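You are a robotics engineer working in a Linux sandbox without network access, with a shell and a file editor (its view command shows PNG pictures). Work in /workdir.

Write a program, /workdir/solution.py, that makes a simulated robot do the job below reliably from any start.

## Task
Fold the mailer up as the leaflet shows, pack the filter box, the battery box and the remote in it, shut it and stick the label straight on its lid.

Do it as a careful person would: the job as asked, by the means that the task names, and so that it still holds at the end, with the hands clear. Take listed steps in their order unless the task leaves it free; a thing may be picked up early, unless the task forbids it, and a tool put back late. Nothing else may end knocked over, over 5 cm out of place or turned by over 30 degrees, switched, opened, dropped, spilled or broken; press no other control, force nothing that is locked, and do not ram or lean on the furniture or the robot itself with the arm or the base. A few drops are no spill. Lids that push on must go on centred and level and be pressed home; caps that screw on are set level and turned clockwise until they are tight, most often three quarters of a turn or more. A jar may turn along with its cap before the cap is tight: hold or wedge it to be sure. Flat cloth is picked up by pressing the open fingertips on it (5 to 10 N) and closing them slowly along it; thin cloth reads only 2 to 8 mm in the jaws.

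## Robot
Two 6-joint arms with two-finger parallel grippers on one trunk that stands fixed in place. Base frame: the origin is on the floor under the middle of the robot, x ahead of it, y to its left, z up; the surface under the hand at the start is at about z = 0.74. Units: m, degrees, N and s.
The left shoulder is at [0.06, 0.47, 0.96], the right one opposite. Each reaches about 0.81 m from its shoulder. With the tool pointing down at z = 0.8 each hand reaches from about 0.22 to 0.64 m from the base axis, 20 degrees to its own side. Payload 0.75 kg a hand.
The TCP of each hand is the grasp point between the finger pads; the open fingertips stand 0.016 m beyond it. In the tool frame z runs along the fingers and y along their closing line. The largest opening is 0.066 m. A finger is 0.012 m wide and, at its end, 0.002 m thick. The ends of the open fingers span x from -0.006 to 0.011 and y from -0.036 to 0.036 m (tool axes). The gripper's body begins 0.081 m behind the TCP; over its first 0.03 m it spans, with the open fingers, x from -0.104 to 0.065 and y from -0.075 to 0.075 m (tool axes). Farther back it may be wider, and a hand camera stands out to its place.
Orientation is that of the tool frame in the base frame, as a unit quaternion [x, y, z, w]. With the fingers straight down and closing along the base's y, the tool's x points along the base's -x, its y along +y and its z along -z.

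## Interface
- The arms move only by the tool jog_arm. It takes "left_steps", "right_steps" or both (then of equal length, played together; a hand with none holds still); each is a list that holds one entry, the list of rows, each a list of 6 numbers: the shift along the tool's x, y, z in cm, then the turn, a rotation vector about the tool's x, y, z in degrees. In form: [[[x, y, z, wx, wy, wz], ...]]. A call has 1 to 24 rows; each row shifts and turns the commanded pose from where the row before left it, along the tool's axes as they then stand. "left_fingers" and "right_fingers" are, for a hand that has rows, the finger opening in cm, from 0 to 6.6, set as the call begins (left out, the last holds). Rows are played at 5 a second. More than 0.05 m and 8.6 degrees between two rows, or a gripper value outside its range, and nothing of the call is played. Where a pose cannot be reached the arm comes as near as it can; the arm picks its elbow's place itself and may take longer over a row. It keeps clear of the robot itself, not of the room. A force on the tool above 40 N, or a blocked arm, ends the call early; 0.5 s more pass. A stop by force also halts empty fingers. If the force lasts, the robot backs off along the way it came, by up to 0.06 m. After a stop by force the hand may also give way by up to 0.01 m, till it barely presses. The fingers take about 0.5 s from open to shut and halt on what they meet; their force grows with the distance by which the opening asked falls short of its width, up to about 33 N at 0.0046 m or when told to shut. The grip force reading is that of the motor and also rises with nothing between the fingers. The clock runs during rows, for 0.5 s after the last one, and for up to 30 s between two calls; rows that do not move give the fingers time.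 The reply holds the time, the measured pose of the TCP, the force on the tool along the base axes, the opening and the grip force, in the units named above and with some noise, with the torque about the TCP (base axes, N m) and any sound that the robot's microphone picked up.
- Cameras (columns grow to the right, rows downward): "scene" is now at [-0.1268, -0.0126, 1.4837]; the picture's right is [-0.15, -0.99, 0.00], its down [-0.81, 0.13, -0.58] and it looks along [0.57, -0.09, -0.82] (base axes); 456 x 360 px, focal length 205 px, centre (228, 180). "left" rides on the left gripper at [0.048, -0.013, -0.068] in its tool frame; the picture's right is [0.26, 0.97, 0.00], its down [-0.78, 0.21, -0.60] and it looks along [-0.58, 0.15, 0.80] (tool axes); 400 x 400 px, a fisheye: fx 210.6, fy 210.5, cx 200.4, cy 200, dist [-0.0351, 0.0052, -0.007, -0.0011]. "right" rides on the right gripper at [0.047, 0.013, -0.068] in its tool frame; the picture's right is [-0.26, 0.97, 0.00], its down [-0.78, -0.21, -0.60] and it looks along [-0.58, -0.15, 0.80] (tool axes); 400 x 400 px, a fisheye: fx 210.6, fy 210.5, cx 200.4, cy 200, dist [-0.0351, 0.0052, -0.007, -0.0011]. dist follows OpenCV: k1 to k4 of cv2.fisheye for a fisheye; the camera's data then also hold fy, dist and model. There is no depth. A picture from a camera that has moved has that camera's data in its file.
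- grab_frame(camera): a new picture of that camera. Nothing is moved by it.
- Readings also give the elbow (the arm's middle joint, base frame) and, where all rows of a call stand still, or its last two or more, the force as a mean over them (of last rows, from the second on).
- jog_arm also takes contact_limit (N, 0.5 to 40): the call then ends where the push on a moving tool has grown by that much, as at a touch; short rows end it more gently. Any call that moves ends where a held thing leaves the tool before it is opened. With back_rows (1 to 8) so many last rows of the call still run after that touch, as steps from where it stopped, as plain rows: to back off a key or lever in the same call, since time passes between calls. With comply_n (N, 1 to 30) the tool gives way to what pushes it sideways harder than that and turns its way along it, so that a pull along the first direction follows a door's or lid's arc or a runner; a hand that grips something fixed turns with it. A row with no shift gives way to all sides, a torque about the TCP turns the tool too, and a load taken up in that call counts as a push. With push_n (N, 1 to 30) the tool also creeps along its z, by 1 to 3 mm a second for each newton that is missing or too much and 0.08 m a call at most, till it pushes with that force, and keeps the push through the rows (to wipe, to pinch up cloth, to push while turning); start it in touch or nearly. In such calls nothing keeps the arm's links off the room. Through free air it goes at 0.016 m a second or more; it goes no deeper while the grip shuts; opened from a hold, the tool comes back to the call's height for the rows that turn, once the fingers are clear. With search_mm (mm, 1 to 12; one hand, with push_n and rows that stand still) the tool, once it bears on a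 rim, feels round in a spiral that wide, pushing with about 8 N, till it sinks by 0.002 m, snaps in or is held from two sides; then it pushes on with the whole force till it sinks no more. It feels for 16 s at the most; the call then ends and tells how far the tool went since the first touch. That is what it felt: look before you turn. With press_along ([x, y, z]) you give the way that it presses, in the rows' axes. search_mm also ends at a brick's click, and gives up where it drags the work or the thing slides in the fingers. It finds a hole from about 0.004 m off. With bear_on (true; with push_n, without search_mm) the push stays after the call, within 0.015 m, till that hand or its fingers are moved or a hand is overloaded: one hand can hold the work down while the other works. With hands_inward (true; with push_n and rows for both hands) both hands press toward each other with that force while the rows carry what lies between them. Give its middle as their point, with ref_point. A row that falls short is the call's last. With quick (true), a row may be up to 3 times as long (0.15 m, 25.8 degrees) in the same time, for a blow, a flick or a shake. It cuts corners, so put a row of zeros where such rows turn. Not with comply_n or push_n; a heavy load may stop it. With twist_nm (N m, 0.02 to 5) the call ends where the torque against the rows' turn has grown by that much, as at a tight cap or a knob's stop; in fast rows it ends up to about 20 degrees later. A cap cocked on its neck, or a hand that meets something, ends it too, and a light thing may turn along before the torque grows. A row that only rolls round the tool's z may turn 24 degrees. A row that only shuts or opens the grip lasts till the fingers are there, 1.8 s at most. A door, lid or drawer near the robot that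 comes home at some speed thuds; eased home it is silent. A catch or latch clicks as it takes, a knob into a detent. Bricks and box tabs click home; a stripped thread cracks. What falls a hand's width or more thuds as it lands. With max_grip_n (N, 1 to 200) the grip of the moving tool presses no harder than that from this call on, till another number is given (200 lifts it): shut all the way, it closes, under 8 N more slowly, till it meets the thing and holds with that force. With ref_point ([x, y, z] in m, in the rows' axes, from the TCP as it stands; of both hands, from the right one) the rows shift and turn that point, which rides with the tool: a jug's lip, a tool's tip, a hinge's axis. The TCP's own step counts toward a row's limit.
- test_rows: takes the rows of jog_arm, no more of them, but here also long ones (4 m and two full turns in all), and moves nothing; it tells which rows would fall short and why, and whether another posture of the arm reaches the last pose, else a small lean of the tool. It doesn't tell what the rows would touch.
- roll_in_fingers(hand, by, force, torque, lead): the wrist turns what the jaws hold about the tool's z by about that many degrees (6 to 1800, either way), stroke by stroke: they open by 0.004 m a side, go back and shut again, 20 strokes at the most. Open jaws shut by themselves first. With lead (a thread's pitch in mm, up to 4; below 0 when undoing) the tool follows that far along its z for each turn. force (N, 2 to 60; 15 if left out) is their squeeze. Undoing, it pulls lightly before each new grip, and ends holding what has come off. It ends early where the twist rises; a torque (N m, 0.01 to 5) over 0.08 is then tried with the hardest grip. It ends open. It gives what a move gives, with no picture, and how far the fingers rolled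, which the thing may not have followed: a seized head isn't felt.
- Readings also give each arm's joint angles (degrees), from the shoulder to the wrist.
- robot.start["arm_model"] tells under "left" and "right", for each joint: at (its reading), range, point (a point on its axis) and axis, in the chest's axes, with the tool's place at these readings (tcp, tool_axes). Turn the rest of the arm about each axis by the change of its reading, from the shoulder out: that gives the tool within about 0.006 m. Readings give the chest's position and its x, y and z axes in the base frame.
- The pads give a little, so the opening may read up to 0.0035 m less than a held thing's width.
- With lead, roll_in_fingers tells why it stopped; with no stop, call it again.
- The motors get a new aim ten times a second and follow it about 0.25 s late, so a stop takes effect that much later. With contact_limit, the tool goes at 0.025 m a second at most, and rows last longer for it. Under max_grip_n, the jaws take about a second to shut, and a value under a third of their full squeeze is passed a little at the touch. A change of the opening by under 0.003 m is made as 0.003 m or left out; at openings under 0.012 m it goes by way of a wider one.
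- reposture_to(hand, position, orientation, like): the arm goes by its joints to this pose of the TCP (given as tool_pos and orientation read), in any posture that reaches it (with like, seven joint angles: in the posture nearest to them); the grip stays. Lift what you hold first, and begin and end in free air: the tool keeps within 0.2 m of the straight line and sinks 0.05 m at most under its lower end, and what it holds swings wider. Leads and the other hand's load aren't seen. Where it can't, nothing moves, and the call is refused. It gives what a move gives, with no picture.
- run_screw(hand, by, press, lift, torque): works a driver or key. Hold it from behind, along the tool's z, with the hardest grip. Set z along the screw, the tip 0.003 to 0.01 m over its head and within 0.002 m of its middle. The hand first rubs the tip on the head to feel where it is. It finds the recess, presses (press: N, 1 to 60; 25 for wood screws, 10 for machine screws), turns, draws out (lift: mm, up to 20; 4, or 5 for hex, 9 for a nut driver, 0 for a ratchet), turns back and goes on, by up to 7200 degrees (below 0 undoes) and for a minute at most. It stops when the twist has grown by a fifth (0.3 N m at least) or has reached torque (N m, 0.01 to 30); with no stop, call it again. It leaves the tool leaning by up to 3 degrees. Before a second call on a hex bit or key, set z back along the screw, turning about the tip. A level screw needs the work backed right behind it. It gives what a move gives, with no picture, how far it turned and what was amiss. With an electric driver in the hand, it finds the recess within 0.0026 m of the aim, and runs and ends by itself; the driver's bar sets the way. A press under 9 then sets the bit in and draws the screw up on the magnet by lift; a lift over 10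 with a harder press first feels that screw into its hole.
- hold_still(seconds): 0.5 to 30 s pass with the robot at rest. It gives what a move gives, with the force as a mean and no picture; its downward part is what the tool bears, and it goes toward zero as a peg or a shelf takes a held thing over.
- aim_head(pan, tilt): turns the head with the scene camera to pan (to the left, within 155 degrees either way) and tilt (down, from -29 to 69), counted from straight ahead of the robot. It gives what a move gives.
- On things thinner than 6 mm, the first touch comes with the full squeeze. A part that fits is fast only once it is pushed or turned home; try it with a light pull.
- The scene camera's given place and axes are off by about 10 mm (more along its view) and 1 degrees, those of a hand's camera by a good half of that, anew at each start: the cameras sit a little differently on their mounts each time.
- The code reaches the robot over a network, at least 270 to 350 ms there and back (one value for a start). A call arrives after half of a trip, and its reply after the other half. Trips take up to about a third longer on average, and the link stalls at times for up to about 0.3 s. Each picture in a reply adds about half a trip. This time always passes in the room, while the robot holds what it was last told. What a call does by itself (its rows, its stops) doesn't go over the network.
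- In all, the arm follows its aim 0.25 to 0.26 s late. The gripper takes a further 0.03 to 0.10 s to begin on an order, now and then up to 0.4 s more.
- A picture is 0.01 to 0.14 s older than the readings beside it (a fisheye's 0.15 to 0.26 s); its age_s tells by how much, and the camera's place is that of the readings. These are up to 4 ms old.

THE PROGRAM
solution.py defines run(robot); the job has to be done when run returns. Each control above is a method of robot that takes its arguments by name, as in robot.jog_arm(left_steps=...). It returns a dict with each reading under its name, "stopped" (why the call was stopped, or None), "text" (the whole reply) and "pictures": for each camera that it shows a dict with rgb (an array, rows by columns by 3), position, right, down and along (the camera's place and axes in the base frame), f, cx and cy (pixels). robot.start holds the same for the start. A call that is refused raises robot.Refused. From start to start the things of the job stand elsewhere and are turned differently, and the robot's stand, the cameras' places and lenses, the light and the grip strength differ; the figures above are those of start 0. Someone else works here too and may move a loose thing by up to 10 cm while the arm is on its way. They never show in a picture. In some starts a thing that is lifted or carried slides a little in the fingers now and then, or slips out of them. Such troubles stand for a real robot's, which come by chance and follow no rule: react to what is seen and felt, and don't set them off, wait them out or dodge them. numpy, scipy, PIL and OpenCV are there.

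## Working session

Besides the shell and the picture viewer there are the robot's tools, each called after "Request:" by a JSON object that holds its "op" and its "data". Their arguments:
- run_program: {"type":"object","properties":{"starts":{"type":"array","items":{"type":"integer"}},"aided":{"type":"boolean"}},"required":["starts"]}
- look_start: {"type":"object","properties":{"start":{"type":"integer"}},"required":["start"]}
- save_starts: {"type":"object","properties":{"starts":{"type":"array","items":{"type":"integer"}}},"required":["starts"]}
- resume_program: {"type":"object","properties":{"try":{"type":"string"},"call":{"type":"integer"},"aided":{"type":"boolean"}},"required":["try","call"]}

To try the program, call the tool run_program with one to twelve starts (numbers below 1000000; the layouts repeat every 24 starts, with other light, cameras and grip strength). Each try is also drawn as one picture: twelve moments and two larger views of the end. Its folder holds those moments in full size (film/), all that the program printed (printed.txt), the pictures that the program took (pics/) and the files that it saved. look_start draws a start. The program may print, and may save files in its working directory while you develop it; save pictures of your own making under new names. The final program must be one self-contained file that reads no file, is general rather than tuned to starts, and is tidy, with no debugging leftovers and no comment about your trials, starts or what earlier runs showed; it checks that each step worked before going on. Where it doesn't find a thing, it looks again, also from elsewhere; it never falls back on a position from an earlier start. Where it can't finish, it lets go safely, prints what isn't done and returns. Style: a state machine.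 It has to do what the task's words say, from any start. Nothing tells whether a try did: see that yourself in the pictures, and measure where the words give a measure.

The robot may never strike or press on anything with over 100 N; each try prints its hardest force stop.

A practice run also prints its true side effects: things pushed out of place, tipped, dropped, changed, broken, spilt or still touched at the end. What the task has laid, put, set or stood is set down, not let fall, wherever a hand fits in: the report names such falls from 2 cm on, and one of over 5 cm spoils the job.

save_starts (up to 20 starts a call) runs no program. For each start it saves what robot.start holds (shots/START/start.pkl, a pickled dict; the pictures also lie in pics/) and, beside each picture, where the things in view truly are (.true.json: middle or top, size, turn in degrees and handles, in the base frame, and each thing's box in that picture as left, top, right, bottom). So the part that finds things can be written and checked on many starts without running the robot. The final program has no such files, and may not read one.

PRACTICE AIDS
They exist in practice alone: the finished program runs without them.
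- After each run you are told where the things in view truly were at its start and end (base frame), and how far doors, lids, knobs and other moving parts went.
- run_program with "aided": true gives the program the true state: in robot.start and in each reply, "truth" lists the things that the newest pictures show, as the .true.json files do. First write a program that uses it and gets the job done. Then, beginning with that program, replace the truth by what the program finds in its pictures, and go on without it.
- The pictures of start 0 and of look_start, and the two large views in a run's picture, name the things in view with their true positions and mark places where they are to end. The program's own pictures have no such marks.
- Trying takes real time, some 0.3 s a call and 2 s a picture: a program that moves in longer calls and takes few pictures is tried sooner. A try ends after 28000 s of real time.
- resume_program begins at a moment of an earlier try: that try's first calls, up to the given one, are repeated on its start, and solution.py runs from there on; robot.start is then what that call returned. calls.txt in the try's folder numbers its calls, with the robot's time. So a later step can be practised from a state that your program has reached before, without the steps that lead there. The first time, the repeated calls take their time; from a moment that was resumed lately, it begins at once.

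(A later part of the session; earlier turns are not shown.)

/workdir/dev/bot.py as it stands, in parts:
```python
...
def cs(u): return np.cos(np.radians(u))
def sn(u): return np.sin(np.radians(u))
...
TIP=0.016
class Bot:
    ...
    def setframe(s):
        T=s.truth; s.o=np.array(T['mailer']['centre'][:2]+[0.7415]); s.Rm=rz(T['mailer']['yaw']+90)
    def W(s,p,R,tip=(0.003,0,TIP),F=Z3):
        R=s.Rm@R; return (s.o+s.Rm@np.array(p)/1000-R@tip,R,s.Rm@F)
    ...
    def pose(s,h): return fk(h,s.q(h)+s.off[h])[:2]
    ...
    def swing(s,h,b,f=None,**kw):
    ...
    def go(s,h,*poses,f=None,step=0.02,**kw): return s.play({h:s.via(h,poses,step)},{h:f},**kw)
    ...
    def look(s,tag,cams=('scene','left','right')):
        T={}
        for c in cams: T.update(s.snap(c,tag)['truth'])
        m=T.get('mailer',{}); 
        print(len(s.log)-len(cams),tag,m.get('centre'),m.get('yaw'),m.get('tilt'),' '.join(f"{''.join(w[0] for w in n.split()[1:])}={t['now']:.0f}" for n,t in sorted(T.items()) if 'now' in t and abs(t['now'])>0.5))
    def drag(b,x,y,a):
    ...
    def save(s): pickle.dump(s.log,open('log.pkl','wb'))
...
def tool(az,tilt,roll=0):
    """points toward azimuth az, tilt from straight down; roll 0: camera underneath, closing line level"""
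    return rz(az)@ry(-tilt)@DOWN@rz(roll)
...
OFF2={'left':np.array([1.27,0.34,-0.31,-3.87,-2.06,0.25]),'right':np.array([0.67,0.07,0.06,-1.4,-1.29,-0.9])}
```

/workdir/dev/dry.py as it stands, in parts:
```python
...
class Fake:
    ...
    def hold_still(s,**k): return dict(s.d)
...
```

```bash
cd /workdir; cat dev/kin.py; cat dev/cam.py; cat dev/bot.py; cat solution.py
```

```text
import numpy as np
from scipy.spatial.transform import Rotation as Rot
np.set_printoptions(precision=3,suppress=True,linewidth=200)
HANDS=('left','right')
SIDE={'left':1,'right':-1}
DOWN=np.diag([-1.,1,-1])
def rx(a):
    c,s=np.cos(np.radians(a)),np.sin(np.radians(a)); return np.array([[1,0,0],[0,c,-s],[0,s,c]])
def ry(a):
    c,s=np.cos(np.radians(a)),np.sin(np.radians(a)); return np.array([[c,0,s],[0,1,0],[-s,0,c]])
def rz(a):
    c,s=np.cos(np.radians(a)),np.sin(np.radians(a)); return np.array([[c,-s,0],[s,c,0],[0,0,1]])
def unit(v):
    v=np.asarray(v,float); return v/np.linalg.norm(v)
def rotvec(R): return np.degrees(Rot.from_matrix(R).as_rotvec())
def turn(v): return Rot.from_rotvec(np.radians(v)).as_matrix()
UP,FORE,HAND=0.3058,0.3,0.1998
R0=np.array([[0,0,1.],[0,1,0],[-1,0,0]])
LO=np.array([-175,-104,2,-175,-105,-175]); HI=np.array([175,70,178,175,126,175])
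def shoulder(h): return np.array([0.06,0.47*SIDE[h],0.96])
def fk(h,q):
    s=-SIDE[h]
    A=rz(s*q[0]); e=shoulder(h)+A@ry(q[1]-78.77)@[UP,0,0]; B=A@ry(q[1]+q[2]-90); w=e+B@[FORE,0,0]
    R=B@rx(s*q[3])@ry(q[4])@rx(s*q[5])@R0
    return w+R[:,2]*HAND,R,e,w
def ik(h,p,R,flip=False):
    s=-SIDE[h]; d=np.asarray(p)-R[:,2]*HAND-shoulder(h)
    a=np.degrees(np.arctan2(d[1],d[0])); D=np.linalg.norm(d)
    if D>UP+FORE: return None
    el=np.degrees(np.arcsin(d[2]/D))
    e1=el+np.degrees(np.arccos((UP**2+D*D-FORE**2)/(2*UP*D))); e2=el-np.degrees(np.arccos((FORE**2+D*D-UP**2)/(2*FORE*D)))
    q2=78.77-e1; q3=90-q2-e2
    M=(rz(a)@ry(-e2)).T@R@R0.T
    sg=-1 if flip else 1
    q5=sg*np.degrees(np.arccos(np.clip(M[0,0],-1,1)))
    q4=np.degrees(np.arctan2(sg*M[1,0],-sg*M[2,0])); q6=np.degrees(np.arctan2(sg*M[0,1],sg*M[0,2]))
    return np.array([s*a,q2,q3,s*q4,q5,s*q6])
def frame(z,x):
    z=unit(z); x=np.asarray(x,float); x=unit(x-z*(x@z)); return np.column_stack([x,np.cross(z,x),z])
def axes(h,q):
    s=-SIDE[h]; A=rz(s*q[0]); B=A@ry(q[1]+q[2]-90); C=B@rx(s*q[3]); p,R,e,w=fk(h,q); sh=shoulder(h)
    return np.array([[0,0,s],A[:,1],A[:,1],s*B[:,0],C[:,1],s*R[:,2]]),np.array([sh,sh,e,w,w,w]),p,R
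def grav(h,q):
    ax,pt,p,R=axes(h,q); sh,e,w=pt[0],pt[2],pt[3]
    M=[(1,0.8,sh+(e-sh)*0.68),(2,0.32,e+(w-e)*0.35),(3,0.41,e+(w-e)*0.84),(4,0.11,w+R[:,2]*0.047),(5,0.65,w+R[:,2]*0.1-R[:,0]*0.01)]
    return np.array([sum(ax[j]@np.cross(c-pt[j],[0,0,-9.81*m]) for k,m,c in M if k>=j) for j in range(6)])
from kin import *
import cv2
from scipy.ndimage import map_coordinates
def campose(p): return np.array(p['position'],float),Rot.from_matrix(np.column_stack([p['right'],p['down'],p['along']])).as_matrix()
def project(p,X,pose=None):
    c,R=pose if pose is not None else campose(p)
    Y=(np.asarray(X)-c)@R
    if 'dist' not in p: return Y[...,:2]/Y[...,2:]*p['f']+[p['cx']-0.5,p['cy']-0.5]
    r=np.hypot(Y[...,0],Y[...,1])+1e-12; t=np.arctan2(r,Y[...,2]); t=np.minimum(t,1.45); k=p['dist']; t2=t*t
    d=t*(1+t2*(k[0]+t2*(k[1]+t2*(k[2]+t2*k[3]))))/r
    return np.stack([Y[...,0]*d*p['f']+p['cx']-0.5,Y[...,1]*d*p['fy']+p['cy']-0.5],-1)
def sample(im,uv): return map_coordinates(im,[uv[...,1],uv[...,0]],order=1,mode='nearest')
def tealness(rgb):
    x=cv2.GaussianBlur(rgb.astype(np.float32),(0,0),0.6)
    return (2*x[...,1]-x[...,0]-x[...,2])/(x.sum(-1)+30)
from kin import *
import pickle,time
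W0=np.array([.16,.4,.28,.14,.2,.18]); W1=np.array([0,.1,.05,0,0,0]); SAG=np.array([.3,.17,.10,.5,.3,.5])
Z3=np.zeros(3)
def cs(u): return np.cos(np.radians(u))
def sn(u): return np.sin(np.radians(u))
def Fo(a): return a[2] if len(a)>2 else Z3
TIP=0.016
class Bot:
    def __init__(s,robot,off):
        s.r=robot; s.last=robot.start; s.off=off
        s.log=[]; s.moves=[]; s.truth={t['name']:t for t in robot.start.get('truth',[])}; s.cmd={}; s.dir={}; s.aim={}; s.tau={h:np.zeros(6) for h in HANDS}
        for h in HANDS:
            p=np.array([0.33,0.25*SIDE[h],1.0])
            s.last=robot.reposture_to(hand=h,position=list(p),orientation=[0,1,0,0]); s.cmd[h]=(p,DOWN); s.aim[h]=s.pose(h); s.dir[h]=np.zeros(6)
        s.setframe()
    def setframe(s):
        T=s.truth; s.o=np.array(T['mailer']['centre'][:2]+[0.7415]); s.Rm=rz(T['mailer']['yaw']+90)
    def W(s,p,R,tip=(0.003,0,TIP),F=Z3):
        R=s.Rm@R; return (s.o+s.Rm@np.array(p)/1000-R@tip,R,s.Rm@F)
    def read(s,h): return np.array(s.last[h+'_tool_pos']),Rot.from_quat(s.last[h+'_orientation']).as_matrix()
    def q(s,h):
        q=np.delete(s.last[h+'_joint angles'],2); ax,pt,p,R=axes(h,q); J=np.radians(np.cross(ax,p-pt).T)
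        return q+np.linalg.pinv(J)@(s.read(h)[0]-p)
    def pose(s,h): return fk(h,s.q(h)+s.off[h])[:2]
    def line(s,a,b,step=0.02,ang=5,n=None):
        rv=rotvec(a[1].T@b[1]); d=np.asarray(b[0])-a[0]
        n=n or int(max(np.linalg.norm(d)/step,np.linalg.norm(rv)/ang,np.linalg.norm(Fo(a)-Fo(b))/3))+1
        return [(a[0]+d*i/n,a[1]@turn(rv*i/n),Fo(a)+(Fo(b)-Fo(a))*i/n) for i in range(1,n+1)]
    def play(s,paths,fingers={},quiet=True,**kw):
        n=max(len(p) for p in paths.values()); C={}
        for h,p in paths.items():
            p=list(p)+[p[-1]]*(n-len(p)); q0=s.q(h); C[h]=[]
            for i,x in enumerate(p):
                q=ik(h,*x[:2])
                if q is None: raise Exception(f'unreachable {h} {x[0]}')
                q2=ik(h,*x[:2],flip=True)
                if np.abs(q2-q0).sum()<np.abs(q-q0).sum(): q=q2
                if (q<LO).any() or (q>HI).any(): raise Exception(f'limit {h} {q}')
                q=q-s.off[h]; ax,pt,pp,RR=axes(h,q); tau=np.cross(ax,pp+RR[:,2]*TIP-pt)@Fo(x); g=grav(h,q)-tau; d=q-q0+0.05*(tau-s.tau[h]); s.tau[h]=tau
                s.dir[h]=np.clip(s.dir[h]+d/0.03,-1,1); ff=s.dir[h]*(W0+W1*abs(g))-SAG*g
                if i==0: C[h].append(fk(h,q0+ff)[:2])
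                C[h].append(fk(h,q+ff)[:2]); q0=q
            s.aim[h]=p[-1]
        for k in range(0,n+1,24):
            a=dict(kw)
            for h,p in C.items():
                rows=[]; c=s.cmd[h]
                for x in p[k:k+24]:
                    rows.append([float(v) for v in [*(c[1].T@(x[0]-c[0])*100),*rotvec(c[1].T@x[1])]]); c=x
                s.cmd[h]=c; a[h+'_steps']=[rows]
                if fingers.get(h) is not None: a[h+'_fingers']=fingers[h]
            r=s.last=s.r.jog_arm(**a)
            extra=[l for l in r['text'].split('\n') if not l.startswith(('clock','left_','right_','chest','head','left joints','right joints'))]
            if extra: print('   !',extra)
            if r['stopped'] or 'out of reach' in r['text']:
                for h in paths: s.cmd[h]=s.read(h)
                raise Exception('stopped')
        if not quiet:
            for h in paths: s.report(h)
        return r
    def report(s,h):
        pm,Rm=s.pose(h); p,R=s.aim[h][:2]; r=s.last
        print(f"t{r['clock']} {h[0]} tip",(s.Rm.T@(pm+Rm[:,2]*TIP-s.o)*1000).round(1),'err',(s.Rm.T@(pm-p)*1000).round(1),'q',s.q(h).round(0),'F',r[h+'_wrist_force'],'gap',r[h+'_finger_gap'])
    def swing(s,h,b,f=None,**kw):
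        a=s.aim[h]; qa=s.q(h)+s.off[h]; qb=ik(h,*b[:2])
        if qb is None: raise Exception(f'unreachable {b[0]}')
        qf=ik(h,*b[:2],flip=True)
        if abs(qb[3])>125 or abs(qb[5])>175: qb=qf
        def at(t):
            q=qa+(qb-qa)*t
            for _ in range(4):
                ax,pt,p,R=axes(h,q); q[:3]+=np.degrees(np.linalg.solve(np.cross(ax,p-pt)[:3].T,a[0]+(b[0]-a[0])*t-p))
            return fk(h,q)[:2]
        n=int(np.abs(qb-qa).max()/8)+2
        while True:
            path=[at(t) for t in np.linspace(0,1,n)]
            if all(len(s.line(u,v))==1 for u,v in zip(path,path[1:])): break
            n+=2
        return s.play({h:path[1:]},{h:f},**kw)
    def via(s,h,poses,step):
        path=[]; a=s.aim[h]
        for x in poses: path+=s.line(a,x,step); a=x
        return path
    def go(s,h,*poses,f=None,step=0.02,**kw): return s.play({h:s.via(h,poses,step)},{h:f},**kw)
    def both(s,l,r,f=None,step=0.02,**kw):
        P={h:[] for h in HANDS}; a=[s.aim[h] for h in HANDS]
        for x in zip(l,r):
            n=max(len(s.line(a[i],x[i],step)) for i in (0,1))
            for i in (0,1): P[HANDS[i]]+=s.line(a[i],x[i],n=n)
            a=x
        return s.play(P,{h:f for h in HANDS},**kw)
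    def snap(s,c,tag=''):
        r=s.r.grab_frame(camera=c); pic=dict(r['pictures'][c]); pic['cam']=c; pic['tag']=tag
        pic['state']={k:v for k,v in s.last.items() if k not in('pictures','truth','text','arm_model')}
        pic['truth']={t['name']:t for t in r.get('truth',[])}; s.truth.update(pic['truth'])
        s.log.append(pic); return pic
    def look(s,tag,cams=('scene','left','right')):
        T={}
        for c in cams: T.update(s.snap(c,tag)['truth'])
        m=T.get('mailer',{}); 
        print(len(s.log)-len(cams),tag,m.get('centre'),m.get('yaw'),m.get('tilt'),' '.join(f"{''.join(w[0] for w in n.split()[1:])}={t['now']:.0f}" for n,t in sorted(T.items()) if 'now' in t and abs(t['now'])>0.5))
    def drag(b,x,y,a):
        W=b.W; a0=np.degrees(np.arctan2(b.Rm[1,0],b.Rm[0,0]))
        L=tool(-70,20,-90); R=tool(70,20,90); F=(0,0,-5)
        b.swing('left',W([0,95,60],L),f=0); b.swing('right',W([0,-95,60],R),f=0)
        b.both([W([0,95,10],L)],[W([0,-95,10],R)]); b.both([W([0,95,2],L),W([0,95,2],L,F=F)],[W([0,-95,2],R),W([0,-95,2],R,F=F)],step=0.004,quiet=False)
        o0=b.o.copy(); l=[];r=[]
        for t in np.linspace(0,1,8)[1:]:
            b.o=o0+(np.array([x,y,0.7415])-o0)*t; b.Rm=rz(a0+(a-a0)*t); l.append(W([0,95,2],L,F=F)); r.append(W([0,-95,2],R,F=F))
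        b.both(l,r,step=0.005,quiet=False)
        b.both([W([0,95,2],L),W([0,95,60],L)],[W([0,-95,2],R),W([0,-95,60],R)]); b.look('dragged'); b.setframe()
    def save(s): pickle.dump(s.log,open('log.pkl','wb'))
OFF5={'left':np.array([-0.33,0.15,-0.1,0.95,-2.87,1.45]),'right':np.array([1.39,0.28,-0.1,-4.76,0.69,-0.12])}
def tool(az,tilt,roll=0):
    """points toward azimuth az, tilt from straight down; roll 0: camera underneath, closing line level"""
    return rz(az)@ry(-tilt)@DOWN@rz(roll)
OFF11={'left':np.array([0.16,-0.14,0,-0.31,-2.85,0.58]),'right':np.array([-0.86,-0.35,0.01,3.05,-0.04,-0.52])}
OFF2={'left':np.array([1.27,0.34,-0.31,-3.87,-2.06,0.25]),'right':np.array([0.67,0.07,0.06,-1.4,-1.29,-0.9])}
import sys; sys.path.insert(0,'/workdir/dev')
from bot import *
def run(robot):
    sys.stdout=open("out.txt","w",buffering=1)
    b=Bot(robot,OFF2); W=b.W
    try:
        b.drag(0.39,0,-3)
        L=tool(-70,20,-90)
        b.go('left',W([-76,60,15],L));b.go('left',W([-76,60,2],L),W([-76,60,2],L,F=(0,0,-12)),step=0.005); b.look('hold'); b.setframe()
        for tilt,f,push,top in [(10,0,5,12),(20,0,5,12),(0,0,5,12),(20,6.6,5,12),(50,6.6,5,12),(10,0,2,12),(20,6.6,5,40)]:
            print('---',tilt,f,push)
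            S=tool(90,tilt,90); t=(0.003,-0.033 if f else 0.002,TIP); z0=-1.5+(2 if f else 4)*sn(tilt)
            arc=lambda u,r,f=0,d=0: W([-76,-85-r*cs(u),r*sn(u)+z0],S,t,F=(0,f*cs(u),-f*sn(u)-d))
            b.swing('right',W([-76,-145,25],S,t),f=f); b.go('right',arc(0,54),arc(0,53,0,2),arc(0,46,1,2),arc(0,46,push,2),step=0.004)
            for u in (4,8,12,20,30,40):
                if u>top: break
                b.go('right',arc(u-3,46,push),arc(u,46,push),step=0.003); p,R=b.pose('right'); print((b.Rm.T@(p+R@t-b.o)*1000).round(1),end=' '); b.look(f'lift{u}',['right'])
            if top<40: b.go('right',arc(0,46,push),arc(0,46,push,3),arc(0,54),W([-76,-145,15],S,t),W([-76,-122,15],S,t),W([-76,-122,0],S,t),W([-76,-122,15],S,t),step=0.005)
        b.go('right',arc(40,60),step=0.005); b.look('rel',['right'])
        b.go('right',arc(2,60),arc(2,40),step=0.005)
        for a in (45,90,120):
            b.go('right',*[arc(u,30) for u in range(15,a+1,15)],step=0.006); b.look(f'ear{a}',['right'])
            b.go('right',*[arc(u,30) for u in range(a,14,-15)],step=0.01); b.look('rel',['right'])
        robot.hold_still(seconds=20); b.look('wait',['right'])
    finally: b.save()
```

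```bash
cd /workdir; ls start0 start0/pics pics viz tools; ls runs/014_start2 runs/014_start2/film; cat runs/014_start2/out.txt; cat runs/014_start2/printed.txt | tail -20; cat dev/show.py dev/dry.py
```

```text
pics:

start0:
pics

start0/pics:
000_left.json
000_left.png
000_right.json
000_right.png
000_scene.json
000_scene.png

tools:

viz:
a.png
all0.png
all1.png
calib.pkl
fric.pkl
mosaic.png
runs/014_start2:
calls.txt
film
film.png
log.pkl
out.txt
pics
printed.txt
solution.py

runs/014_start2/film:
00_0s.png
01_20s.png
02_28s.png
03_40s.png
04_57s.png
05_69s.png
06_86s.png
07_97s.png
08_115s.png
09_141s.png
10_157s.png
11_195s.png
t14.7 l tip [ 2.7 95.6  1.9] err [-0.1 -0.3 -0.2] q [ 55.  30. 115.  -6.  17. 106.] F [1.6, -1.8, 7.8] gap 0.0
t14.7 r tip [  3.1 -95.6   2. ] err [0.2 0.4 0. ] q [44. 40. 94. 27. 36. 24.] F [6.1, 7.9, 7.7] gap 0.0
t19.9 l tip [ 1.4 95.7  1.8] err [-1.3 -0.3 -0.2] q [43. 37. 99. 25. 30. 44.] F [-12.1, 9.9, 7.0] gap 0.0
t19.9 r tip [  2.8 -96.1   1.9] err [-0.  -0.1 -0.1] q [ 45.  36. 101.  19.  26.  55.] F [11.0, 9.5, -2.5] gap 0.0
0 dragged [0.385, 0.0, 0.742] -89.0 0 
3 hold [0.385, 0.0, 0.742] -89.0 0 
--- 10 0 5
[ -76.3 -131.9    1.4] 6 lift4 [0.385, 0.0, 0.742] -89.0 0 rfe=2
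[ -76.3 -131.8    3.5] 7 lift8 [0.385, 0.0, 0.742] -89.0 0 rfe=5
[ -76.  -131.4    6.1] 8 lift12 [0.385, 0.0, 0.742] -89.0 0 rfe=8
--- 20 0 5
[ -76.7 -131.3    0.8] 9 lift4 [0.385, 0.0, 0.742] -89.0 0 rfe=1
[ -78.  -129.6    6.1] 10 lift8 [0.385, 0.0, 0.742] -89.0 0 rfe=1
[ -76.7 -128.2    9.3] 11 lift12 [0.385, 0.0, 0.742] -89.0 0 rfe=1
--- 0 0 5
[ -77.3 -131.4    1. ] 12 lift4 [0.385, 0.001, 0.742] -89.0 0 rfe=2
[ -76.9 -131.2    3. ] 13 lift8 [0.385, 0.001, 0.742] -89.0 0 rfe=4
[ -76.7 -130.9    5.8] 14 lift12 [0.385, 0.001, 0.742] -89.0 0 rfe=7
--- 20 6.6 5
[ -77.7 -131.9    0.5] 15 lift4 [0.386, 0.001, 0.742] -88.0 0 rfe=2
[ -77.6 -131.7    4.2] 16 lift8 [0.386, 0.002, 0.742] -88.0 0 rfe=6
[ -77.1 -131.     7.3] 17 lift12 [0.386, 0.002, 0.742] -88.0 0 rfe=10
--- 50 6.6 5
[ -77.  -131.     2.3] 18 lift4 [0.386, 0.002, 0.742] -88.0 0 
[ -78.5 -128.3    7.1] 19 lift8 [0.386, 0.002, 0.742] -88.0 0 
[ -79.3 -127.     9.9] 20 lift12 [0.386, 0.002, 0.742] -88.0 0 
--- 10 0 2
[ -77.3 -131.1    1.7] 21 lift4 [0.386, 0.002, 0.742] -88.0 0 rfe=2
[ -76.6 -129.9    6.3] 22 lift8 [0.386, 0.002, 0.742] -88.0 0 rfe=1
[ -76.4 -129.     9.3] 23 lift12 [0.386, 0.002, 0.742] -88.0 0 rfe=1
--- 20 6.6 5
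[ -76.9 -131.5    0.7] 24 lift4 [0.386, 0.002, 0.742] -88.0 0 rfe=1
[ -77.4 -131.4    3.7] 25 lift8 [0.386, 0.002, 0.742] -88.0 0 rfe=5
[ -78.  -127.4    9.4] 26 lift12 [0.386, 0.002, 0.742] -88.0 0 rfe=1
[ -77.1 -125.5   15.7] 27 lift20 [0.386, 0.002, 0.742] -88.0 0 rfe=1
[ -78.5 -123.5   20.9] 28 lift30 [0.386, 0.002, 0.742] -88.0 0 rfe=1
[ -79.2 -119.4   26.8] 29 lift40 [0.386, 0.002, 0.742] -88.0 0 rfe=1
30 rel [0.386, 0.002, 0.742] -88.0 0 rfe=1
31 ear45 [0.387, 0.007, 0.742] -88.0 0 rfe=13
32 rel [0.388, 0.007, 0.742] -88.0 0 rfe=4
33 ear90 [0.388, 0.015, 0.742] -87.0 0 rfe=3
34 rel [0.388, 0.015, 0.742] -87.0 0 rfe=3
35 ear120 [0.388, 0.015, 0.742] -87.0 0 rfe=2
36 rel [0.388, 0.015, 0.742] -87.0 0 rfe=2
37 wait [0.388, 0.015, 0.742] -87.0 0 rfe=1
import sys,pickle,glob,numpy as np,cv2
# usage: show.py run idx,idx,... cols scale
run=sys.argv[1]
d=sorted(glob.glob('/workdir/runs/*'))[-1] if run=='-' else glob.glob(f'/workdir/runs/{int(run):03d}_*')[0]
L=pickle.load(open(d+'/log.pkl','rb'))
idx=range(len(L)) if sys.argv[2]=='all' else eval('['+sys.argv[2]+']')
cols=int(sys.argv[3]); sc=float(sys.argv[4]); S=int(400*sc)
ims=[]
for i in idx:
    p=L[i]; im=p['rgb'][...,::-1]
    if p['cam']!='scene': im=im[::-1,::-1]
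    else: im=im[80:280,128:328]
    im=cv2.resize(np.ascontiguousarray(im),(S,S),interpolation=cv2.INTER_CUBIC)
    im=(255*(im/255.)**0.75).astype(np.uint8)
    cv2.putText(im,f"{i} {p['cam'][0]} {p['tag']}",(5,18),0,0.55,(0,0,255),2); ims.append(im)
while len(ims)%cols: ims.append(ims[0]*0)
cv2.imwrite('/workdir/viz/a.png',np.vstack([np.hstack(ims[i:i+cols]) for i in range(0,len(ims),cols)]))
import sys,pickle,json,runpy,os; sys.path.insert(0,'/workdir/dev')
from kin import *
class Fake:
    Refused=RuntimeError
    def __init__(s,st):
        s.start=pickle.load(open(f'/workdir/shots/{st}/start.pkl','rb')); T={}
        for c in ['scene','left','right']:
            for t in json.load(open(f'/workdir/shots/{st}/pics/000_{c}.true.json'))['things']: T[t['name']]=t
        s.start['truth']=list(T.values()); s.d=dict(s.start); s.d['text']='clock'; s.P={}
    def put(s,h,p,R):
        s.P[h]=(p,R); q0=np.delete(s.d[h+'_joint angles'],2); Q=[ik(h,p,R,f) for f in (0,1)]
        q=min(Q,key=lambda q:np.abs(q-q0).sum())
        s.d[h+'_tool_pos']=list(p); s.d[h+'_orientation']=list(Rot.from_matrix(R).as_quat()); s.d[h+'_joint angles']=list(np.insert(q,2,0))
    def reposture_to(s,hand,position,orientation,like=None): s.put(hand,np.array(position),Rot.from_quat(orientation).as_matrix()); return dict(s.d)
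    def jog_arm(s,**k):
        for h in HANDS:
            for r in k.get(h+'_steps',[[]])[0]:
                assert np.linalg.norm(r[:3])<5 and np.linalg.norm(r[3:])<8.6,r
                p,R=s.P[h]; s.put(h,p+R@r[:3]/100,R@turn(r[3:]))
            if h+'_fingers' in k: s.d[h+'_finger_gap']=k[h+'_fingers']/100
        return dict(s.d)
    def grab_frame(s,camera): return s.start
    def hold_still(s,**k): return dict(s.d)
    aim_head=hold_still
os.chdir('/tmp'); o=sys.stdout; sys.stdout=open('/tmp/dry.txt','w')
try: runpy.run_path('/workdir/solution.py')['run'](Fake(int(sys.argv[1]))); print('dry ok',file=o)
except Exception as e:
    import traceback; print([f'{os.path.basename(f.filename)}:{f.lineno}' for f in traceback.extract_tb(e.__traceback__)],repr(e),file=o)
```

View /workdir/start0/pics/000_scene.png

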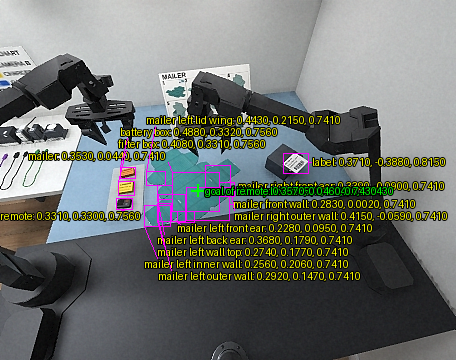

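View /workdir/runs/014_start2/film.png

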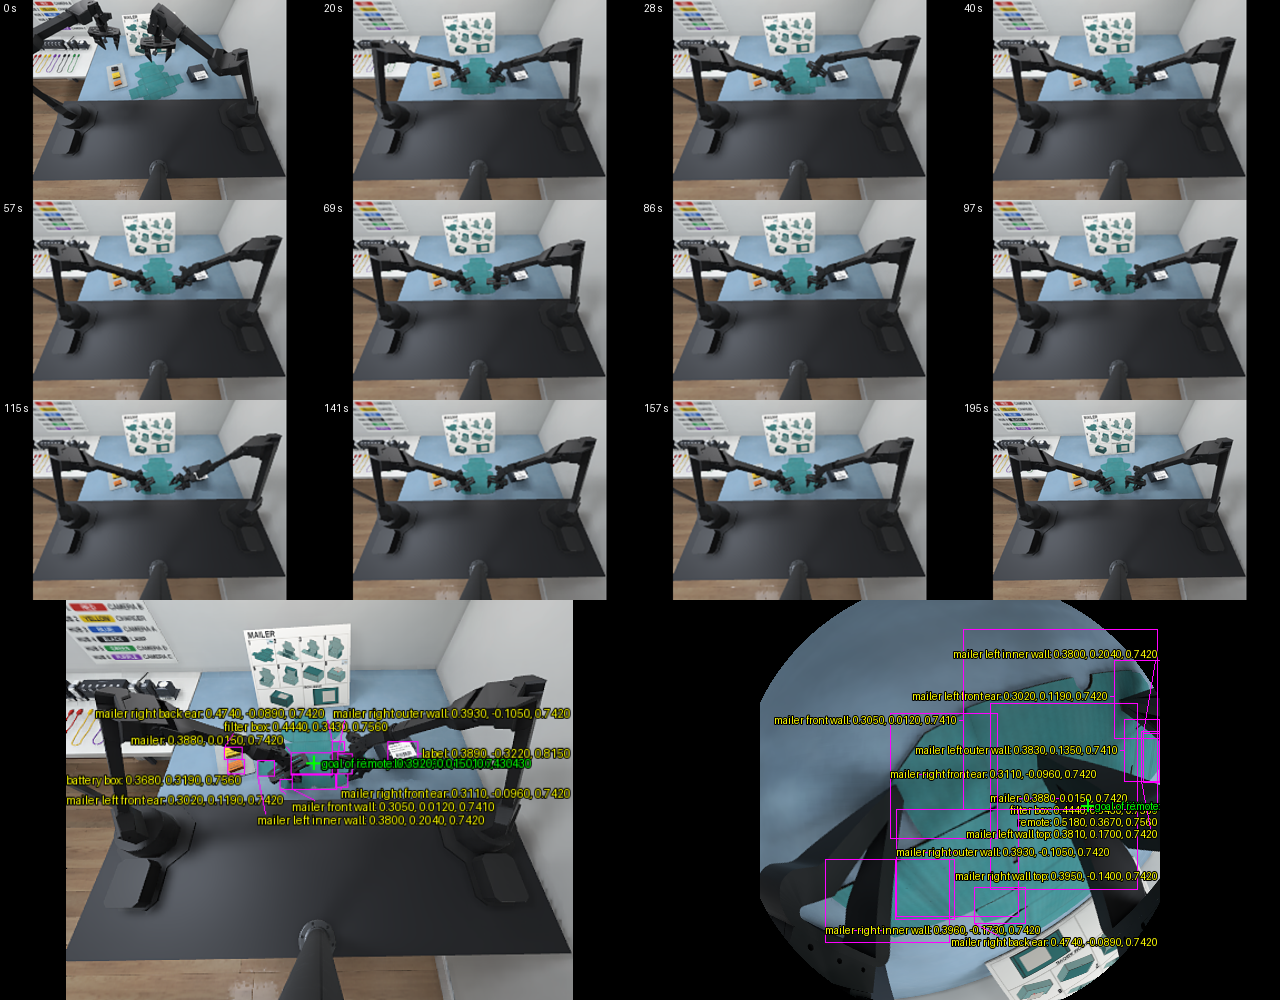

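```bash
cd /workdir; cat shots/2/pics/000_scene.true.json | head -c 6000; echo; cat dev/outline1.py dev/armfit.py
```

```text
{"time_s": 0.0, "things": [{"name": "mailer", "centre": [0.347, 0.01, 0.741], "size": [0.176, 0.103, 0.003], "yaw": -69.0, "tilt": 0, "foot_top_z": [0.74, 0.743], "box": [201, 140, 246, 171]}, {"name": "filter box", "centre": [0.444, 0.343, 0.756], "size": [0.058, 0.05, 0.016], "yaw": 108.0, "tilt": 0, "foot_top_z": [0.748, 0.764], "box": [142, 129, 157, 143]}, {"name": "mailer inside", "top": [0.351, 0.011, 0.743], "size": [0.132, 0.076], "yaw": -69.0}, {"name": "battery box", "centre": [0.368, 0.319, 0.756], "size": [0.056, 0.036, 0.017], "yaw": 115.0, "tilt": 0, "foot_top_z": [0.748, 0.765], "box": [145, 143, 160, 156]}, {"name": "remote", "centre": [0.518, 0.367, 0.756], "size": [0.054, 0.038, 0.017], "yaw": 102.0, "tilt": 0, "foot_top_z": [0.748, 0.765], "box": [141, 119, 153, 128]}, {"name": "label", "centre": [0.389, -0.322, 0.815], "size": [0.09, 0.07, 0.0], "yaw": -76.0, "tilt": 0, "foot_top_z": [0.815, 0.816], "box": [289, 127, 316, 144]}, {"name": "order board", "centre": [0.449, 0.345, 0.744], "size": [0.14, 0.26, 0.008], "yaw": 108.0, "tilt": 0, "foot_top_z": [0.74, 0.748], "box": [132, 113, 171, 164]}, {"name": "mailer left lid wing", "centre": [0.465, 0.162, 0.741], "handles": [[0.466, 0.187, 0.741]], "moves": "turns", "axis": [0.93, 0.36, 0.0], "pivot": [0.472, 0.14, 0.741], "now": 0.0, "shut_open": [90.0, 0.0], "box": [183, 126, 198, 141]}, {"name": "mailer left back ear", "centre": [0.385, 0.139, 0.741], "handles": [[0.375, 0.154, 0.741]], "moves": "turns", "axis": [0.93, 0.36, 0.0], "pivot": [0.395, 0.119, 0.741], "now": 0.0, "shut_open": [90.0, 0.0], "box": [188, 141, 201, 154]}, {"name": "mailer front wall", "centre": [0.27,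 -0.02, 0.741], "moves": "turns", "axis": [-0.36, 0.93, 0.0], "pivot": [0.299, -0.009, 0.741], "now": 0.0, "shut_open": [90.0, 0.0], "box": [209, 158, 252, 180]}, {"name": "mailer left inner wall", "centre": [0.28, 0.186, 0.741], "handles": [[0.271, 0.208, 0.741]], "moves": "turns", "axis": [0.93, 0.36, 0.0], "pivot": [0.291, 0.157, 0.741], "now": -0.0, "shut_open": [90.0, 0.0], "box": [172, 157, 192, 180]}, {"name": "mailer left front ear", "centre": [0.233, 0.081, 0.741], "handles": [[0.23, 0.098, 0.741]], "moves": "turns", "axis": [0.93, 0.36, 0.0], "pivot": [0.239, 0.059, 0.741], "now": -0.0, "shut_open": [90.0, 0.0], "box": [198, 171, 212, 180]}, {"name": "mailer left wall top", "centre": [0.292, 0.154, 0.741], "moves": "turns", "axis": [0.93, 0.36, 0.0], "pivot": [0.293, 0.151, 0.741], "now": -0.0, "shut_open": [90.0, 0.0], "box": [185, 157, 193, 176]}, {"name": "mailer right front ear", "centre": [0.309, -0.12, 0.741], "handles": [[0.319, -0.134, 0.741]], "moves": "turns", "axis": [-0.93, -0.36, 0.0], "pivot": [0.299, -0.099, 0.741], "now": -0.0, "shut_open": [90.0, 0.0], "box": [246, 155, 260, 169]}, {"name": "mailer left outer wall", "centre": [0.304, 0.122, 0.741], "moves": "turns", "axis": [0.93, 0.36, 0.0], "pivot": [0.316, 0.092, 0.741], "now": -0.0, "shut_open": [90.0, 0.0], "box": [186, 152, 208, 176]}, {"name": "mailer right outer wall", "centre": [0.39, -0.102, 0.741], "moves": "turns", "axis": [-0.93, -0.36, 0.0], "pivot": [0.379, -0.073, 0.741], "now": -0.0, "shut_open": [90.0, 0.0], "box": [237, 136, 259, 158]}]}
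from cam import *
import pickle,sys
from scipy.optimize import least_squares
half=np.array([(-113.7,12),(-113.7,84),(-112.5,86),(-111,108),(-98,130),(-57,130),(-53,131),(-53,151),(-49.5,151.5),(-48,219.5),(-12,219.5),(12,219.5),(48,219.5),(49.5,151.5),(53,151),(53,131),(57,130),(98,130),(111,108),(112.5,90),(121,90),(129,102),(143,116),(162,128),(191,128),(207,78),(215,72),(251,72),(263,66),(270,52),(270,0)])/1000
SKIP=[1,5,7,10,13,15,19,25]
CREASE=[((-51.5,-75),(-51.5,75)),((51.5,-75),(51.5,75)),((114.3,-68),(114.3,68)),((213.8,-65),(213.8,65))]+[((a,s*y),(b,s*y)) for s in(1,-1) for a,b,y in[(-45,45,88.2),(-105,-60,85),(60,105,85),(125,200,77.3)]]
CREASE=np.array(CREASE)/1000
IDX=[(i,(k+.5)/n,s) for i in range(len(half)-1) if i not in SKIP for n in [int(np.linalg.norm(half[i+1]-half[i])/0.004)] for k in range(n) for s in(1,-1)]
I=np.array([a[0] for a in IDX]);TT=np.array([a[1] for a in IDX]);SS=np.array([a[2] for a in IDX])
def pts(half):
    d=half[I+1]-half[I]; P=half[I]+d*TT[:,None]; N=np.c_[-d[:,1],d[:,0]]/np.linalg.norm(d,axis=1)[:,None]
    m=np.c_[SS*0+1,SS]; P=P*m;N=N*m
    C=np.vstack([a+(b-a)*np.linspace(0,1,12)[:,None] for a,b in CREASE]); CN=np.vstack([np.tile(unit([(b-a)[1],-(b-a)[0]]),(12,1)) for a,b in CREASE])
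    return np.vstack([P,C]),np.vstack([N,CN])
NE=len(I)
def fit(p,o,Rm,half,ps,ranges):
    P,N=pts(half); X=np.c_[P,np.full(len(P),0.0015)]@Rm.T+o; Nn=np.c_[N,np.zeros(len(N))]@Rm.T
    x=cv2.GaussianBlur(p['rgb'].astype(np.float32),(0,0),0.6); T=(x[...,1]-x[...,0])/(x[...,1]+x[...,0]+20); V=x.mean(-1)
    dark=np.percentile(V[100:300,100:300],60)*0.62
    c,R=ps; cr=np.arange(len(P))>=NE
    for rng in ranges:
        uv=project(p,X,(c,R)); tg=project(p,X+np.cross([0,0,1],Nn)*1e-4,(c,R))-uv; tg/=np.linalg.norm(tg,axis=1)[:,None]+1e-12
        n=np.c_[tg[:,1],-tg[:,0]]; sc=(n*(project(p,X+Nn*1e-4,(c,R))-uv)).sum(1)*10; n*=np.sign(sc)[:,None]; sc=np.abs(sc)
        s=np.arange(-rng-2,rng+2.1,0.25); G=uv[:,None]+n[:,None]*s[None,:,None]; t=sample(T,G); v=sample(V,G)
        g=(t[:,4:-12]-t[:,12:-4]); g[(v[:,16:]<dark)|(v[:,:-16]<dark)]=0
        G2=G[:,8:-8]; w=(n*np.maximum(sc*3.5,2)[:,None])[:,None]
        g2=((sample(V,G2+w)+sample(V,G2-w))/2/(v[:,8:-8]+1)-1)*2; g2[v.min(1)<dark]=0
        g[cr]=g2[cr] if rng<5 else 0
        i=g.argmax(1); ok=(g.max(1)>0.06)&(np.abs(uv-200).max(1)<196)&(np.linalg.norm(uv-200,axis=1)<205)
        tgt=uv+n*s[8:-8][i][:,None]
        f=lambda x:np.r_[((project(p,X[ok],(c+x[:3]/1000,turn(x[3:])@R))-tgt[ok])*n[ok]).sum(1),x[:3]/10,x[3:]/3]
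        r=least_squares(f,np.zeros(6),loss='cauchy',f_scale=max(rng/6,0.5)); c=c+r.x[:3]/1000; R=turn(r.x[3:])@R
    res=np.full(len(P),np.nan); res[ok]=-r.fun[:-6]/sc[ok]
    return (c,R),np.median(np.abs(r.fun)),(np.abs(r.fun)<1).sum(),res,(X[ok],tgt[ok],n[ok])
if __name__=='__main__':
    D=[]
    for st,o,a in [(5,[0.3487,-0.001,0.7415],-0.2),(11,[0.331,-0.056,0.7415],1.3),(2,[0.347,0.010,0.7415],20.9)]:
        for p in pickle.load(open(f'/workdir/runs/006_start{st}/log.pkl','rb'))[1:]:
            p['o']=np.array(o);p['Rm']=rz(a);p['st']=st;p['ps']=campose(p); D.append(p)
    for it in range(4):
        RES=[]
        for p in D:
            p['ps'],p['e'],p['n'],res,p['obs']=fit(p,p['o'],p['Rm'],half,p['ps'],[25,25,15,15,8,8,4,3] if it==0 else [4,3])
            if p['e']<0.5 and p['n']>130: RES.append(res)
        r=np.nanmedian(RES,0); P0,N0=pts(half)
        f=lambda x:np.r_[np.nan_to_num(((pts(half+x.reshape(-1,2)/1000)[0]-P0)*N0).sum(1)*1000-r)[:NE],x*0.3]
        if it<3: half=half+least_squares(f,np.zeros(half.size),loss='soft_l1').x.reshape(-1,2)/1000
        print(len(RES),np.median([p['e'] for p in D]),'crease',np.nanmean(r[NE:].reshape(-1,12),1).round(1))
    print((half*1000).round(1).tolist())
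    pickle.dump(D,open('/workdir/viz/calib.pkl','wb'))
from cam import *
import pickle,sys
from scipy.optimize import least_squares
D=pickle.load(open('/workdir/viz/calib.pkl','rb'))
MV={st:pickle.load(open(f'/workdir/runs/006_start{st}/moves.pkl','rb')) for st in (5,11,2)}
def axes(h,q):
    s=-SIDE[h]; A=rz(s*q[0]); B=A@ry(q[1]+q[2]-90); C=B@rx(s*q[3]); p,R,e,w=fk(h,q); sh=shoulder(h)
    return np.array([[0,0,s],A[:,1],A[:,1],s*B[:,0],C[:,1],s*R[:,2]]),np.array([sh,sh,e,w,w,w]),p,R
def grav(h,q):
    ax,pt,p,R=axes(h,q); sh,e,w=pt[0],pt[2],pt[3]
    M=[(1,0.8,sh+(e-sh)*0.68),(2,0.32,e+(w-e)*0.35),(3,0.41,e+(w-e)*0.84),(4,0.11,w+R[:,2]*0.047),(5,0.65,w+R[:,2]*0.1-R[:,0]*0.01)]
    return np.array([sum(ax[j]@np.cross(c-pt[j],[0,0,-9.81*m]) for k,m,c in M if k>=j) for j in range(6)])
if __name__=='__main__':
  np.set_printoptions(precision=2)
  for st in (5,11,2):
    for h in HANDS:
        S=[p for p in D if p['st']==st and p['cam']==h and p['e']<0.4 and p['n']>130]
        for p in S:
            s=p['state']; tp=np.array(s[h+'_tool_pos']); Rt=Rot.from_quat(s[h+'_orientation']).as_matrix(); p['q']=ik(h,tp,Rt)
            c,R=campose(p); p['mc']=Rt.T@(c-tp); p['mR']=Rt.T@R; p['g']=grav(h,p['q'])
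            path=MV[st][p['nmove']-1][0][h]; p['qc']=ik(h,*path[-1]); p['dq']=p['qc']-ik(h,*path[max(-5,-len(path))])
        def res(x,mode):
            out=[]
            for p in S:
                q=p['q']+x[:6]+x[12:18]*p['g']*(mode>0)+x[18:24]*(np.tanh(p['dq']/0.5)*(mode==2)+np.tanh(p['g']/0.03)*(mode==3))
                tp,Rt,_,_=fk(h,q); c=tp+Rt@(p['mc']+x[6:9]/1000); R=Rt@turn(x[9:12])@p['mR']
                tip=p['mR'].T@([0,0,0.1]-p['mc'])
                out.append(np.r_[(c+R@tip-p['ps'][0]-p['ps'][1]@tip)*1000+x[24:27],rotvec(R@p['ps'][1].T)*3])
            return np.r_[np.ravel(out),x[:24]*0.1,x[24:]]
        print(st,h,len(S),'raw',res(np.zeros(27),0)[:-27].reshape(-1,6).mean(0),res(np.zeros(27),0)[:-27].reshape(-1,6).std(0))
        for mode in (0,1,2,3):
            r=least_squares(res,np.zeros(27),args=(mode,),loss='soft_l1'); x=r.x
            print('  ',mode,r.fun[:-27].reshape(-1,6).std(0),x[:6],x[6:12],x[12:18],x[18:24] if mode>1 else '')
```

```bash
cd /workdir; cat > solution.py <<'E'
import sys; sys.path.insert(0,'/workdir/dev')
from bot import *
def run(robot):
    sys.stdout=open("out.txt","w",buffering=1)
    b=Bot(robot,OFF2); W=b.W
    try:
        b.drag(0.39,0,-3)
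        L=tool(-70,20,-90)
        b.go('left',W([-76,70,15],L));b.go('left',W([-76,70,2],L),W([-76,70,2],L,F=(0,0,-14)),step=0.005); b.look('hold'); b.setframe()
        t=(0.003,0.002,TIP); push=8
        arc=lambda u,r,tilt,f=0,d=0: W([-76,-85-r*cs(u)-1.2*sn(u),r*sn(u)-1.2*cs(u)],tool(90,tilt,90),t,F=(0,f*cs(u),-f*sn(u)-d))
        def rep(tag):
            p,R=b.pose('right'); print((b.Rm.T@(p+R@t-b.o)*1000).round(1),b.last['right_wrist_force'],end=' '); b.look(tag,['right'])
        b.swing('right',W([-76,-145,25],tool(90,5,90),t),f=0); b.go('right',arc(0,54,5),arc(0,53,5,0,2),arc(0,46,5,1,2),arc(0,46,5,push,2),step=0.004)
        for u in (5,10,15,20,30,40,50):
            b.go('right',arc(u-3,46,5+u*.5,push),arc(u,46,5+u*.5,push),step=0.003); rep(f'lift{u}')
        b.go('right',arc(50,46,30),arc(50,60,30),step=0.005); rep('rel')
        b.go('right',arc(25,60,35),arc(3,60,40),step=0.005)
        for a in (45,60,75,90,105,120,135,150):
            b.go('right',*[arc(u,35,40) for u in range(15,a+1,15)],step=0.006); rep(f'ear{a}')
            b.go('right',*[arc(u,35,40) for u in range(a,14,-15)],arc(5,50,40),step=0.01); rep('rel')
            if a in (90,120): robot.hold_still(seconds=20); rep('wait')
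    finally: b.save()
E
python dev/dry.py 2
```

```text
dry ok
```

Request:
{"op": "run_program", "data": {"starts": [2], "aided": true}}

```text
start 2: the program ran to its end; ended at 157 s after 71 calls; force stops 0; side effects: spares mailer front is still touched; picture: runs/015_start2/film.png
truly, at the start (base frame, m): mailer middle [0.347, 0.01, 0.741], turned -69.0 degrees; filter box middle [0.444, 0.343, 0.756], turned 108.0 degrees; mailer inside top [0.351, 0.011, 0.743], turned -69.0 degrees; battery box middle [0.368, 0.319, 0.756], turned 115.0 degrees; remote middle [0.518, 0.367, 0.756], turned 102.0 degrees; label middle [0.389, -0.322, 0.815], turned -76.0 degrees; order board middle [0.449, 0.345, 0.744], turned 108.0 degrees; mailer left lid wing middle [0.465, 0.162, 0.741], turned to 0.0 degrees (shut 90.0, open 0.0); mailer left back ear middle [0.385, 0.139, 0.741], turned to 0.0 degrees (shut 90.0, open 0.0); mailer front wall middle [0.27, -0.02, 0.741], turned to 0.0 degrees (shut 90.0, open 0.0); mailer left inner wall middle [0.28, 0.186, 0.741], turned to -0.0 degrees (shut 90.0, open 0.0); mailer left front ear middle [0.233, 0.081, 0.741], turned to -0.0 degrees (shut 90.0, open 0.0); mailer left wall top middle [0.292, 0.154, 0.741], turned to -0.0 degrees (shut 90.0, open 0.0); mailer right front ear middle [0.309, -0.12, 0.741], turned to -0.0 degrees (shut 90.0, open 0.0); mailer left outer wall middle [0.304, 0.122, 0.741], turned to -0.0 degrees (shut 90.0, open 0.0); mailer right outer wall middle [0.39, -0.102, 0.741], turned to -0.0 degrees (shut 90.0, open 0.0)
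truly, at the end (base frame, m): mailer middle [0.387, 0.006, 0.742], turned -88.0 degrees; filter box middle [0.444, 0.343, 0.756], turned 108.0 degrees; mailer inside top [0.391, 0.006, 0.743], turned -88.0 degrees; battery box middle [0.368, 0.319, 0.756], turned 115.0 degrees; remote middle [0.518, 0.367, 0.756], turned 102.0 degrees; label middle [0.389, -0.322, 0.815], turned -76.0 degrees; mailer left front ear middle [0.302, 0.111, 0.742], turned to 0.0 degrees (shut 90.0, open 0.0); mailer right front ear middle [0.309, -0.086, 0.764], turned to 78.1 degrees (shut 90.0, open 0.0); mailer front wall middle [0.305, 0.003, 0.741], turned to -0.0 degrees (shut 90.0, open 0.0); mailer right wall top middle [0.393, -0.148, 0.742], turned to 0.0 degrees (shut 90.0, open 0.0); mailer right outer wall middle [0.391, -0.114, 0.742], turned to -0.0 degrees (shut 90.0, open 0.0); mailer right inner wall middle [0.394, -0.182, 0.742], turned to -0.0 degrees (shut 90.0, open 0.0); mailer left outer wall middle [0.383, 0.126, 0.742], turned to 0.0 degrees (shut 90.0, open 0.0); mailer left wall top middle [0.382, 0.161, 0.742], turned to 0.0 degrees (shut 90.0, open 0.0); mailer left inner wall middle [0.38, 0.195, 0.742], turned to -0.0 degrees (shut 90.0, open 0.0); mailer left back ear middle [0.465, 0.117, 0.742], turned to 0.0 degrees (shut 90.0, open 0.0)
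truly, parts that move: mailer left lid wing turns from 90 (shut) to 0 (open) degrees: 0 at the start, 0 to 0 on the way, 0 at the end; mailer left back ear turns from 90 (shut) to 0 (open) degrees: 0 at the start, 0 to 0 on the way, 0 at the end; mailer front wall turns from 90 (shut) to 0 (open) degrees: 0 at the start, 0 to 0 on the way, -0 at the end; mailer left inner wall turns from 90 (shut) to 0 (open) degrees: -0 at the start, -0 to -0 on the way, -0 at the end; mailer left front ear turns from 90 (shut) to 0 (open) degrees: -0 at the start, -0 to -0 on the way, 0 at the end; mailer left wall top turns from 90 (shut) to 0 (open) degrees: -0 at the start, -0 to -0 on the way, 0 at the end; mailer right front ear turns from 90 (shut) to 0 (open) degrees: -0 at the start, -0 to 146.4 on the way, 78.1 at the end; mailer left outer wall turns from 90 (shut) to 0 (open) degrees: -0 at the start, -0 to -0 on the way, 0 at the end
```

```bash
cd /workdir; cat runs/015_start2/out.txt
```

```text
t14.5 l tip [ 2.9 95.5  2.2] err [ 0.1 -0.5  0.2] q [ 55.  30. 115.  -6.  18. 106.] F [2.4, -3.6, 6.8] gap 0.0
t14.5 r tip [  1.3 -95.2   2. ] err [-1.5  0.8  0. ] q [44. 39. 94. 27. 37. 25.] F [2.5, 2.0, 8.6] gap 0.0
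t19.7 l tip [ 0.6 95.6  1.9] err [-2.2 -0.4 -0.1] q [43. 37. 99. 25. 30. 43.] F [-10.2, 7.7, 7.2] gap 0.0
t19.7 r tip [  2.8 -96.    1.9] err [-0.   0.1 -0.1] q [ 45.  36. 101.  18.  26.  55.] F [11.3, 9.7, -3.2] gap 0.0
0 dragged [0.386, -0.001, 0.742] -89.0 0 
3 hold [0.386, -0.001, 0.742] -89.0 0 
[ -76.7 -131.2    3. ] [11.3, 8.0, -7.6] 6 lift5 [0.386, 0.0, 0.742] -89.0 0 rfe=5
[ -76.7 -130.8    4.6] [5.1, 0.2, -9.1] 7 lift10 [0.386, 0.0, 0.742] -89.0 0 rfe=7
[ -76.1 -129.9    7.2] [6.2, -0.6, -9.0] 8 lift15 [0.386, 0.001, 0.742] -88.0 0 rfe=10
[ -75.8 -128.2   12.7] [7.6, 0.3, -7.4] 9 lift20 [0.386, 0.001, 0.742] -88.0 0 rfe=17
[ -78.6 -122.    20.9] [-0.7, -1.8, -9.2] 10 lift30 [0.386, 0.001, 0.742] -88.0 0 rfe=3
[ -79.1 -117.8   27. ] [4.3, 4.7, -7.9] 11 lift40 [0.386, 0.001, 0.742] -88.0 0 rfe=3
[ -80.5 -115.    30.3] [1.9, -0.1, -7.4] 12 lift50 [0.386, 0.001, 0.742] -88.0 0 rfe=3
[ -76.  -124.    44.8] [7.8, 9.1, -8.6] 13 rel [0.386, 0.001, 0.742] -88.0 0 rfe=3
[ -76.9 -111.4   22.4] [-2.2, -4.2, -8.0] 14 ear45 [0.386, 0.001, 0.742] -88.0 0 rfe=2
[ -75.6 -133.6    2.5] [3.7, 3.9, 4.6] 15 rel [0.386, 0.001, 0.742] -88.0 0 rfe=2
[ -68.8 -112.4   33.1] [-5.6, -20.2, 7.4] 16 ear60 [0.388, 0.008, 0.742] -87.0 0 rfe=48
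[ -76.9 -133.6    2.1] [3.4, 4.4, 4.2] 17 rel [0.387, 0.007, 0.742] -88.0 0 rfe=15
[-76.5 -96.6  33.7] [-2.2, -3.3, -7.3] 18 ear75 [0.387, 0.007, 0.742] -88.0 0 rfe=65
[ -76.2 -134.1    2.1] [3.7, 3.4, 3.9] 19 rel [0.387, 0.007, 0.742] -88.0 0 rfe=32
[-76.7 -87.4  33.1] [-7.9, -10.0, 5.7] 20 ear90 [0.387, 0.007, 0.742] -88.0 0 rfe=78
[ -77.4 -134.1    2.2] [3.1, 4.1, 3.1] 21 rel [0.387, 0.007, 0.742] -88.0 0 rfe=39
[ -77.4 -134.1    2.2] [3.1, 4.1, 3.1] 22 wait [0.387, 0.007, 0.742] -88.0 0 rfe=39
[-76.6 -77.9  33. ] [-7.0, -10.3, 5.3] 23 ear105 [0.387, 0.007, 0.742] -88.0 0 rfe=95
[ -77.2 -133.4    3.5] [3.6, 3.5, 4.0] 24 rel [0.387, 0.007, 0.742] -88.0 0 rfe=49
[-78.  -69.   30.7] [-7.9, -11.2, 6.1] 25 ear120 [0.387, 0.007, 0.742] -88.0 0 rfe=111
[ -78.9 -134.4    2.4] [3.9, 4.4, 3.6] 26 rel [0.387, 0.007, 0.742] -88.0 0 rfe=58
[ -78.9 -134.4    2.4] [3.9, 4.4, 3.6] 27 wait [0.387, 0.006, 0.742] -88.0 0 rfe=58
[-77.8 -62.2  25.2] [-6.5, -9.2, 7.2] 28 ear135 [0.387, 0.006, 0.742] -88.0 0 rfe=129
[ -79.6 -134.7    3.8] [3.3, 3.9, 3.4] 29 rel [0.387, 0.006, 0.742] -88.0 0 rfe=68
[-78.8 -55.1  19. ] [-7.6, -9.5, 6.4] 30 ear150 [0.387, 0.006, 0.742] -88.0 0 rfe=146
[ -78.2 -133.9    2.7] [3.9, 4.9, 3.9] 31 rel [0.387, 0.006, 0.742] -88.0 0 rfe=78
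```

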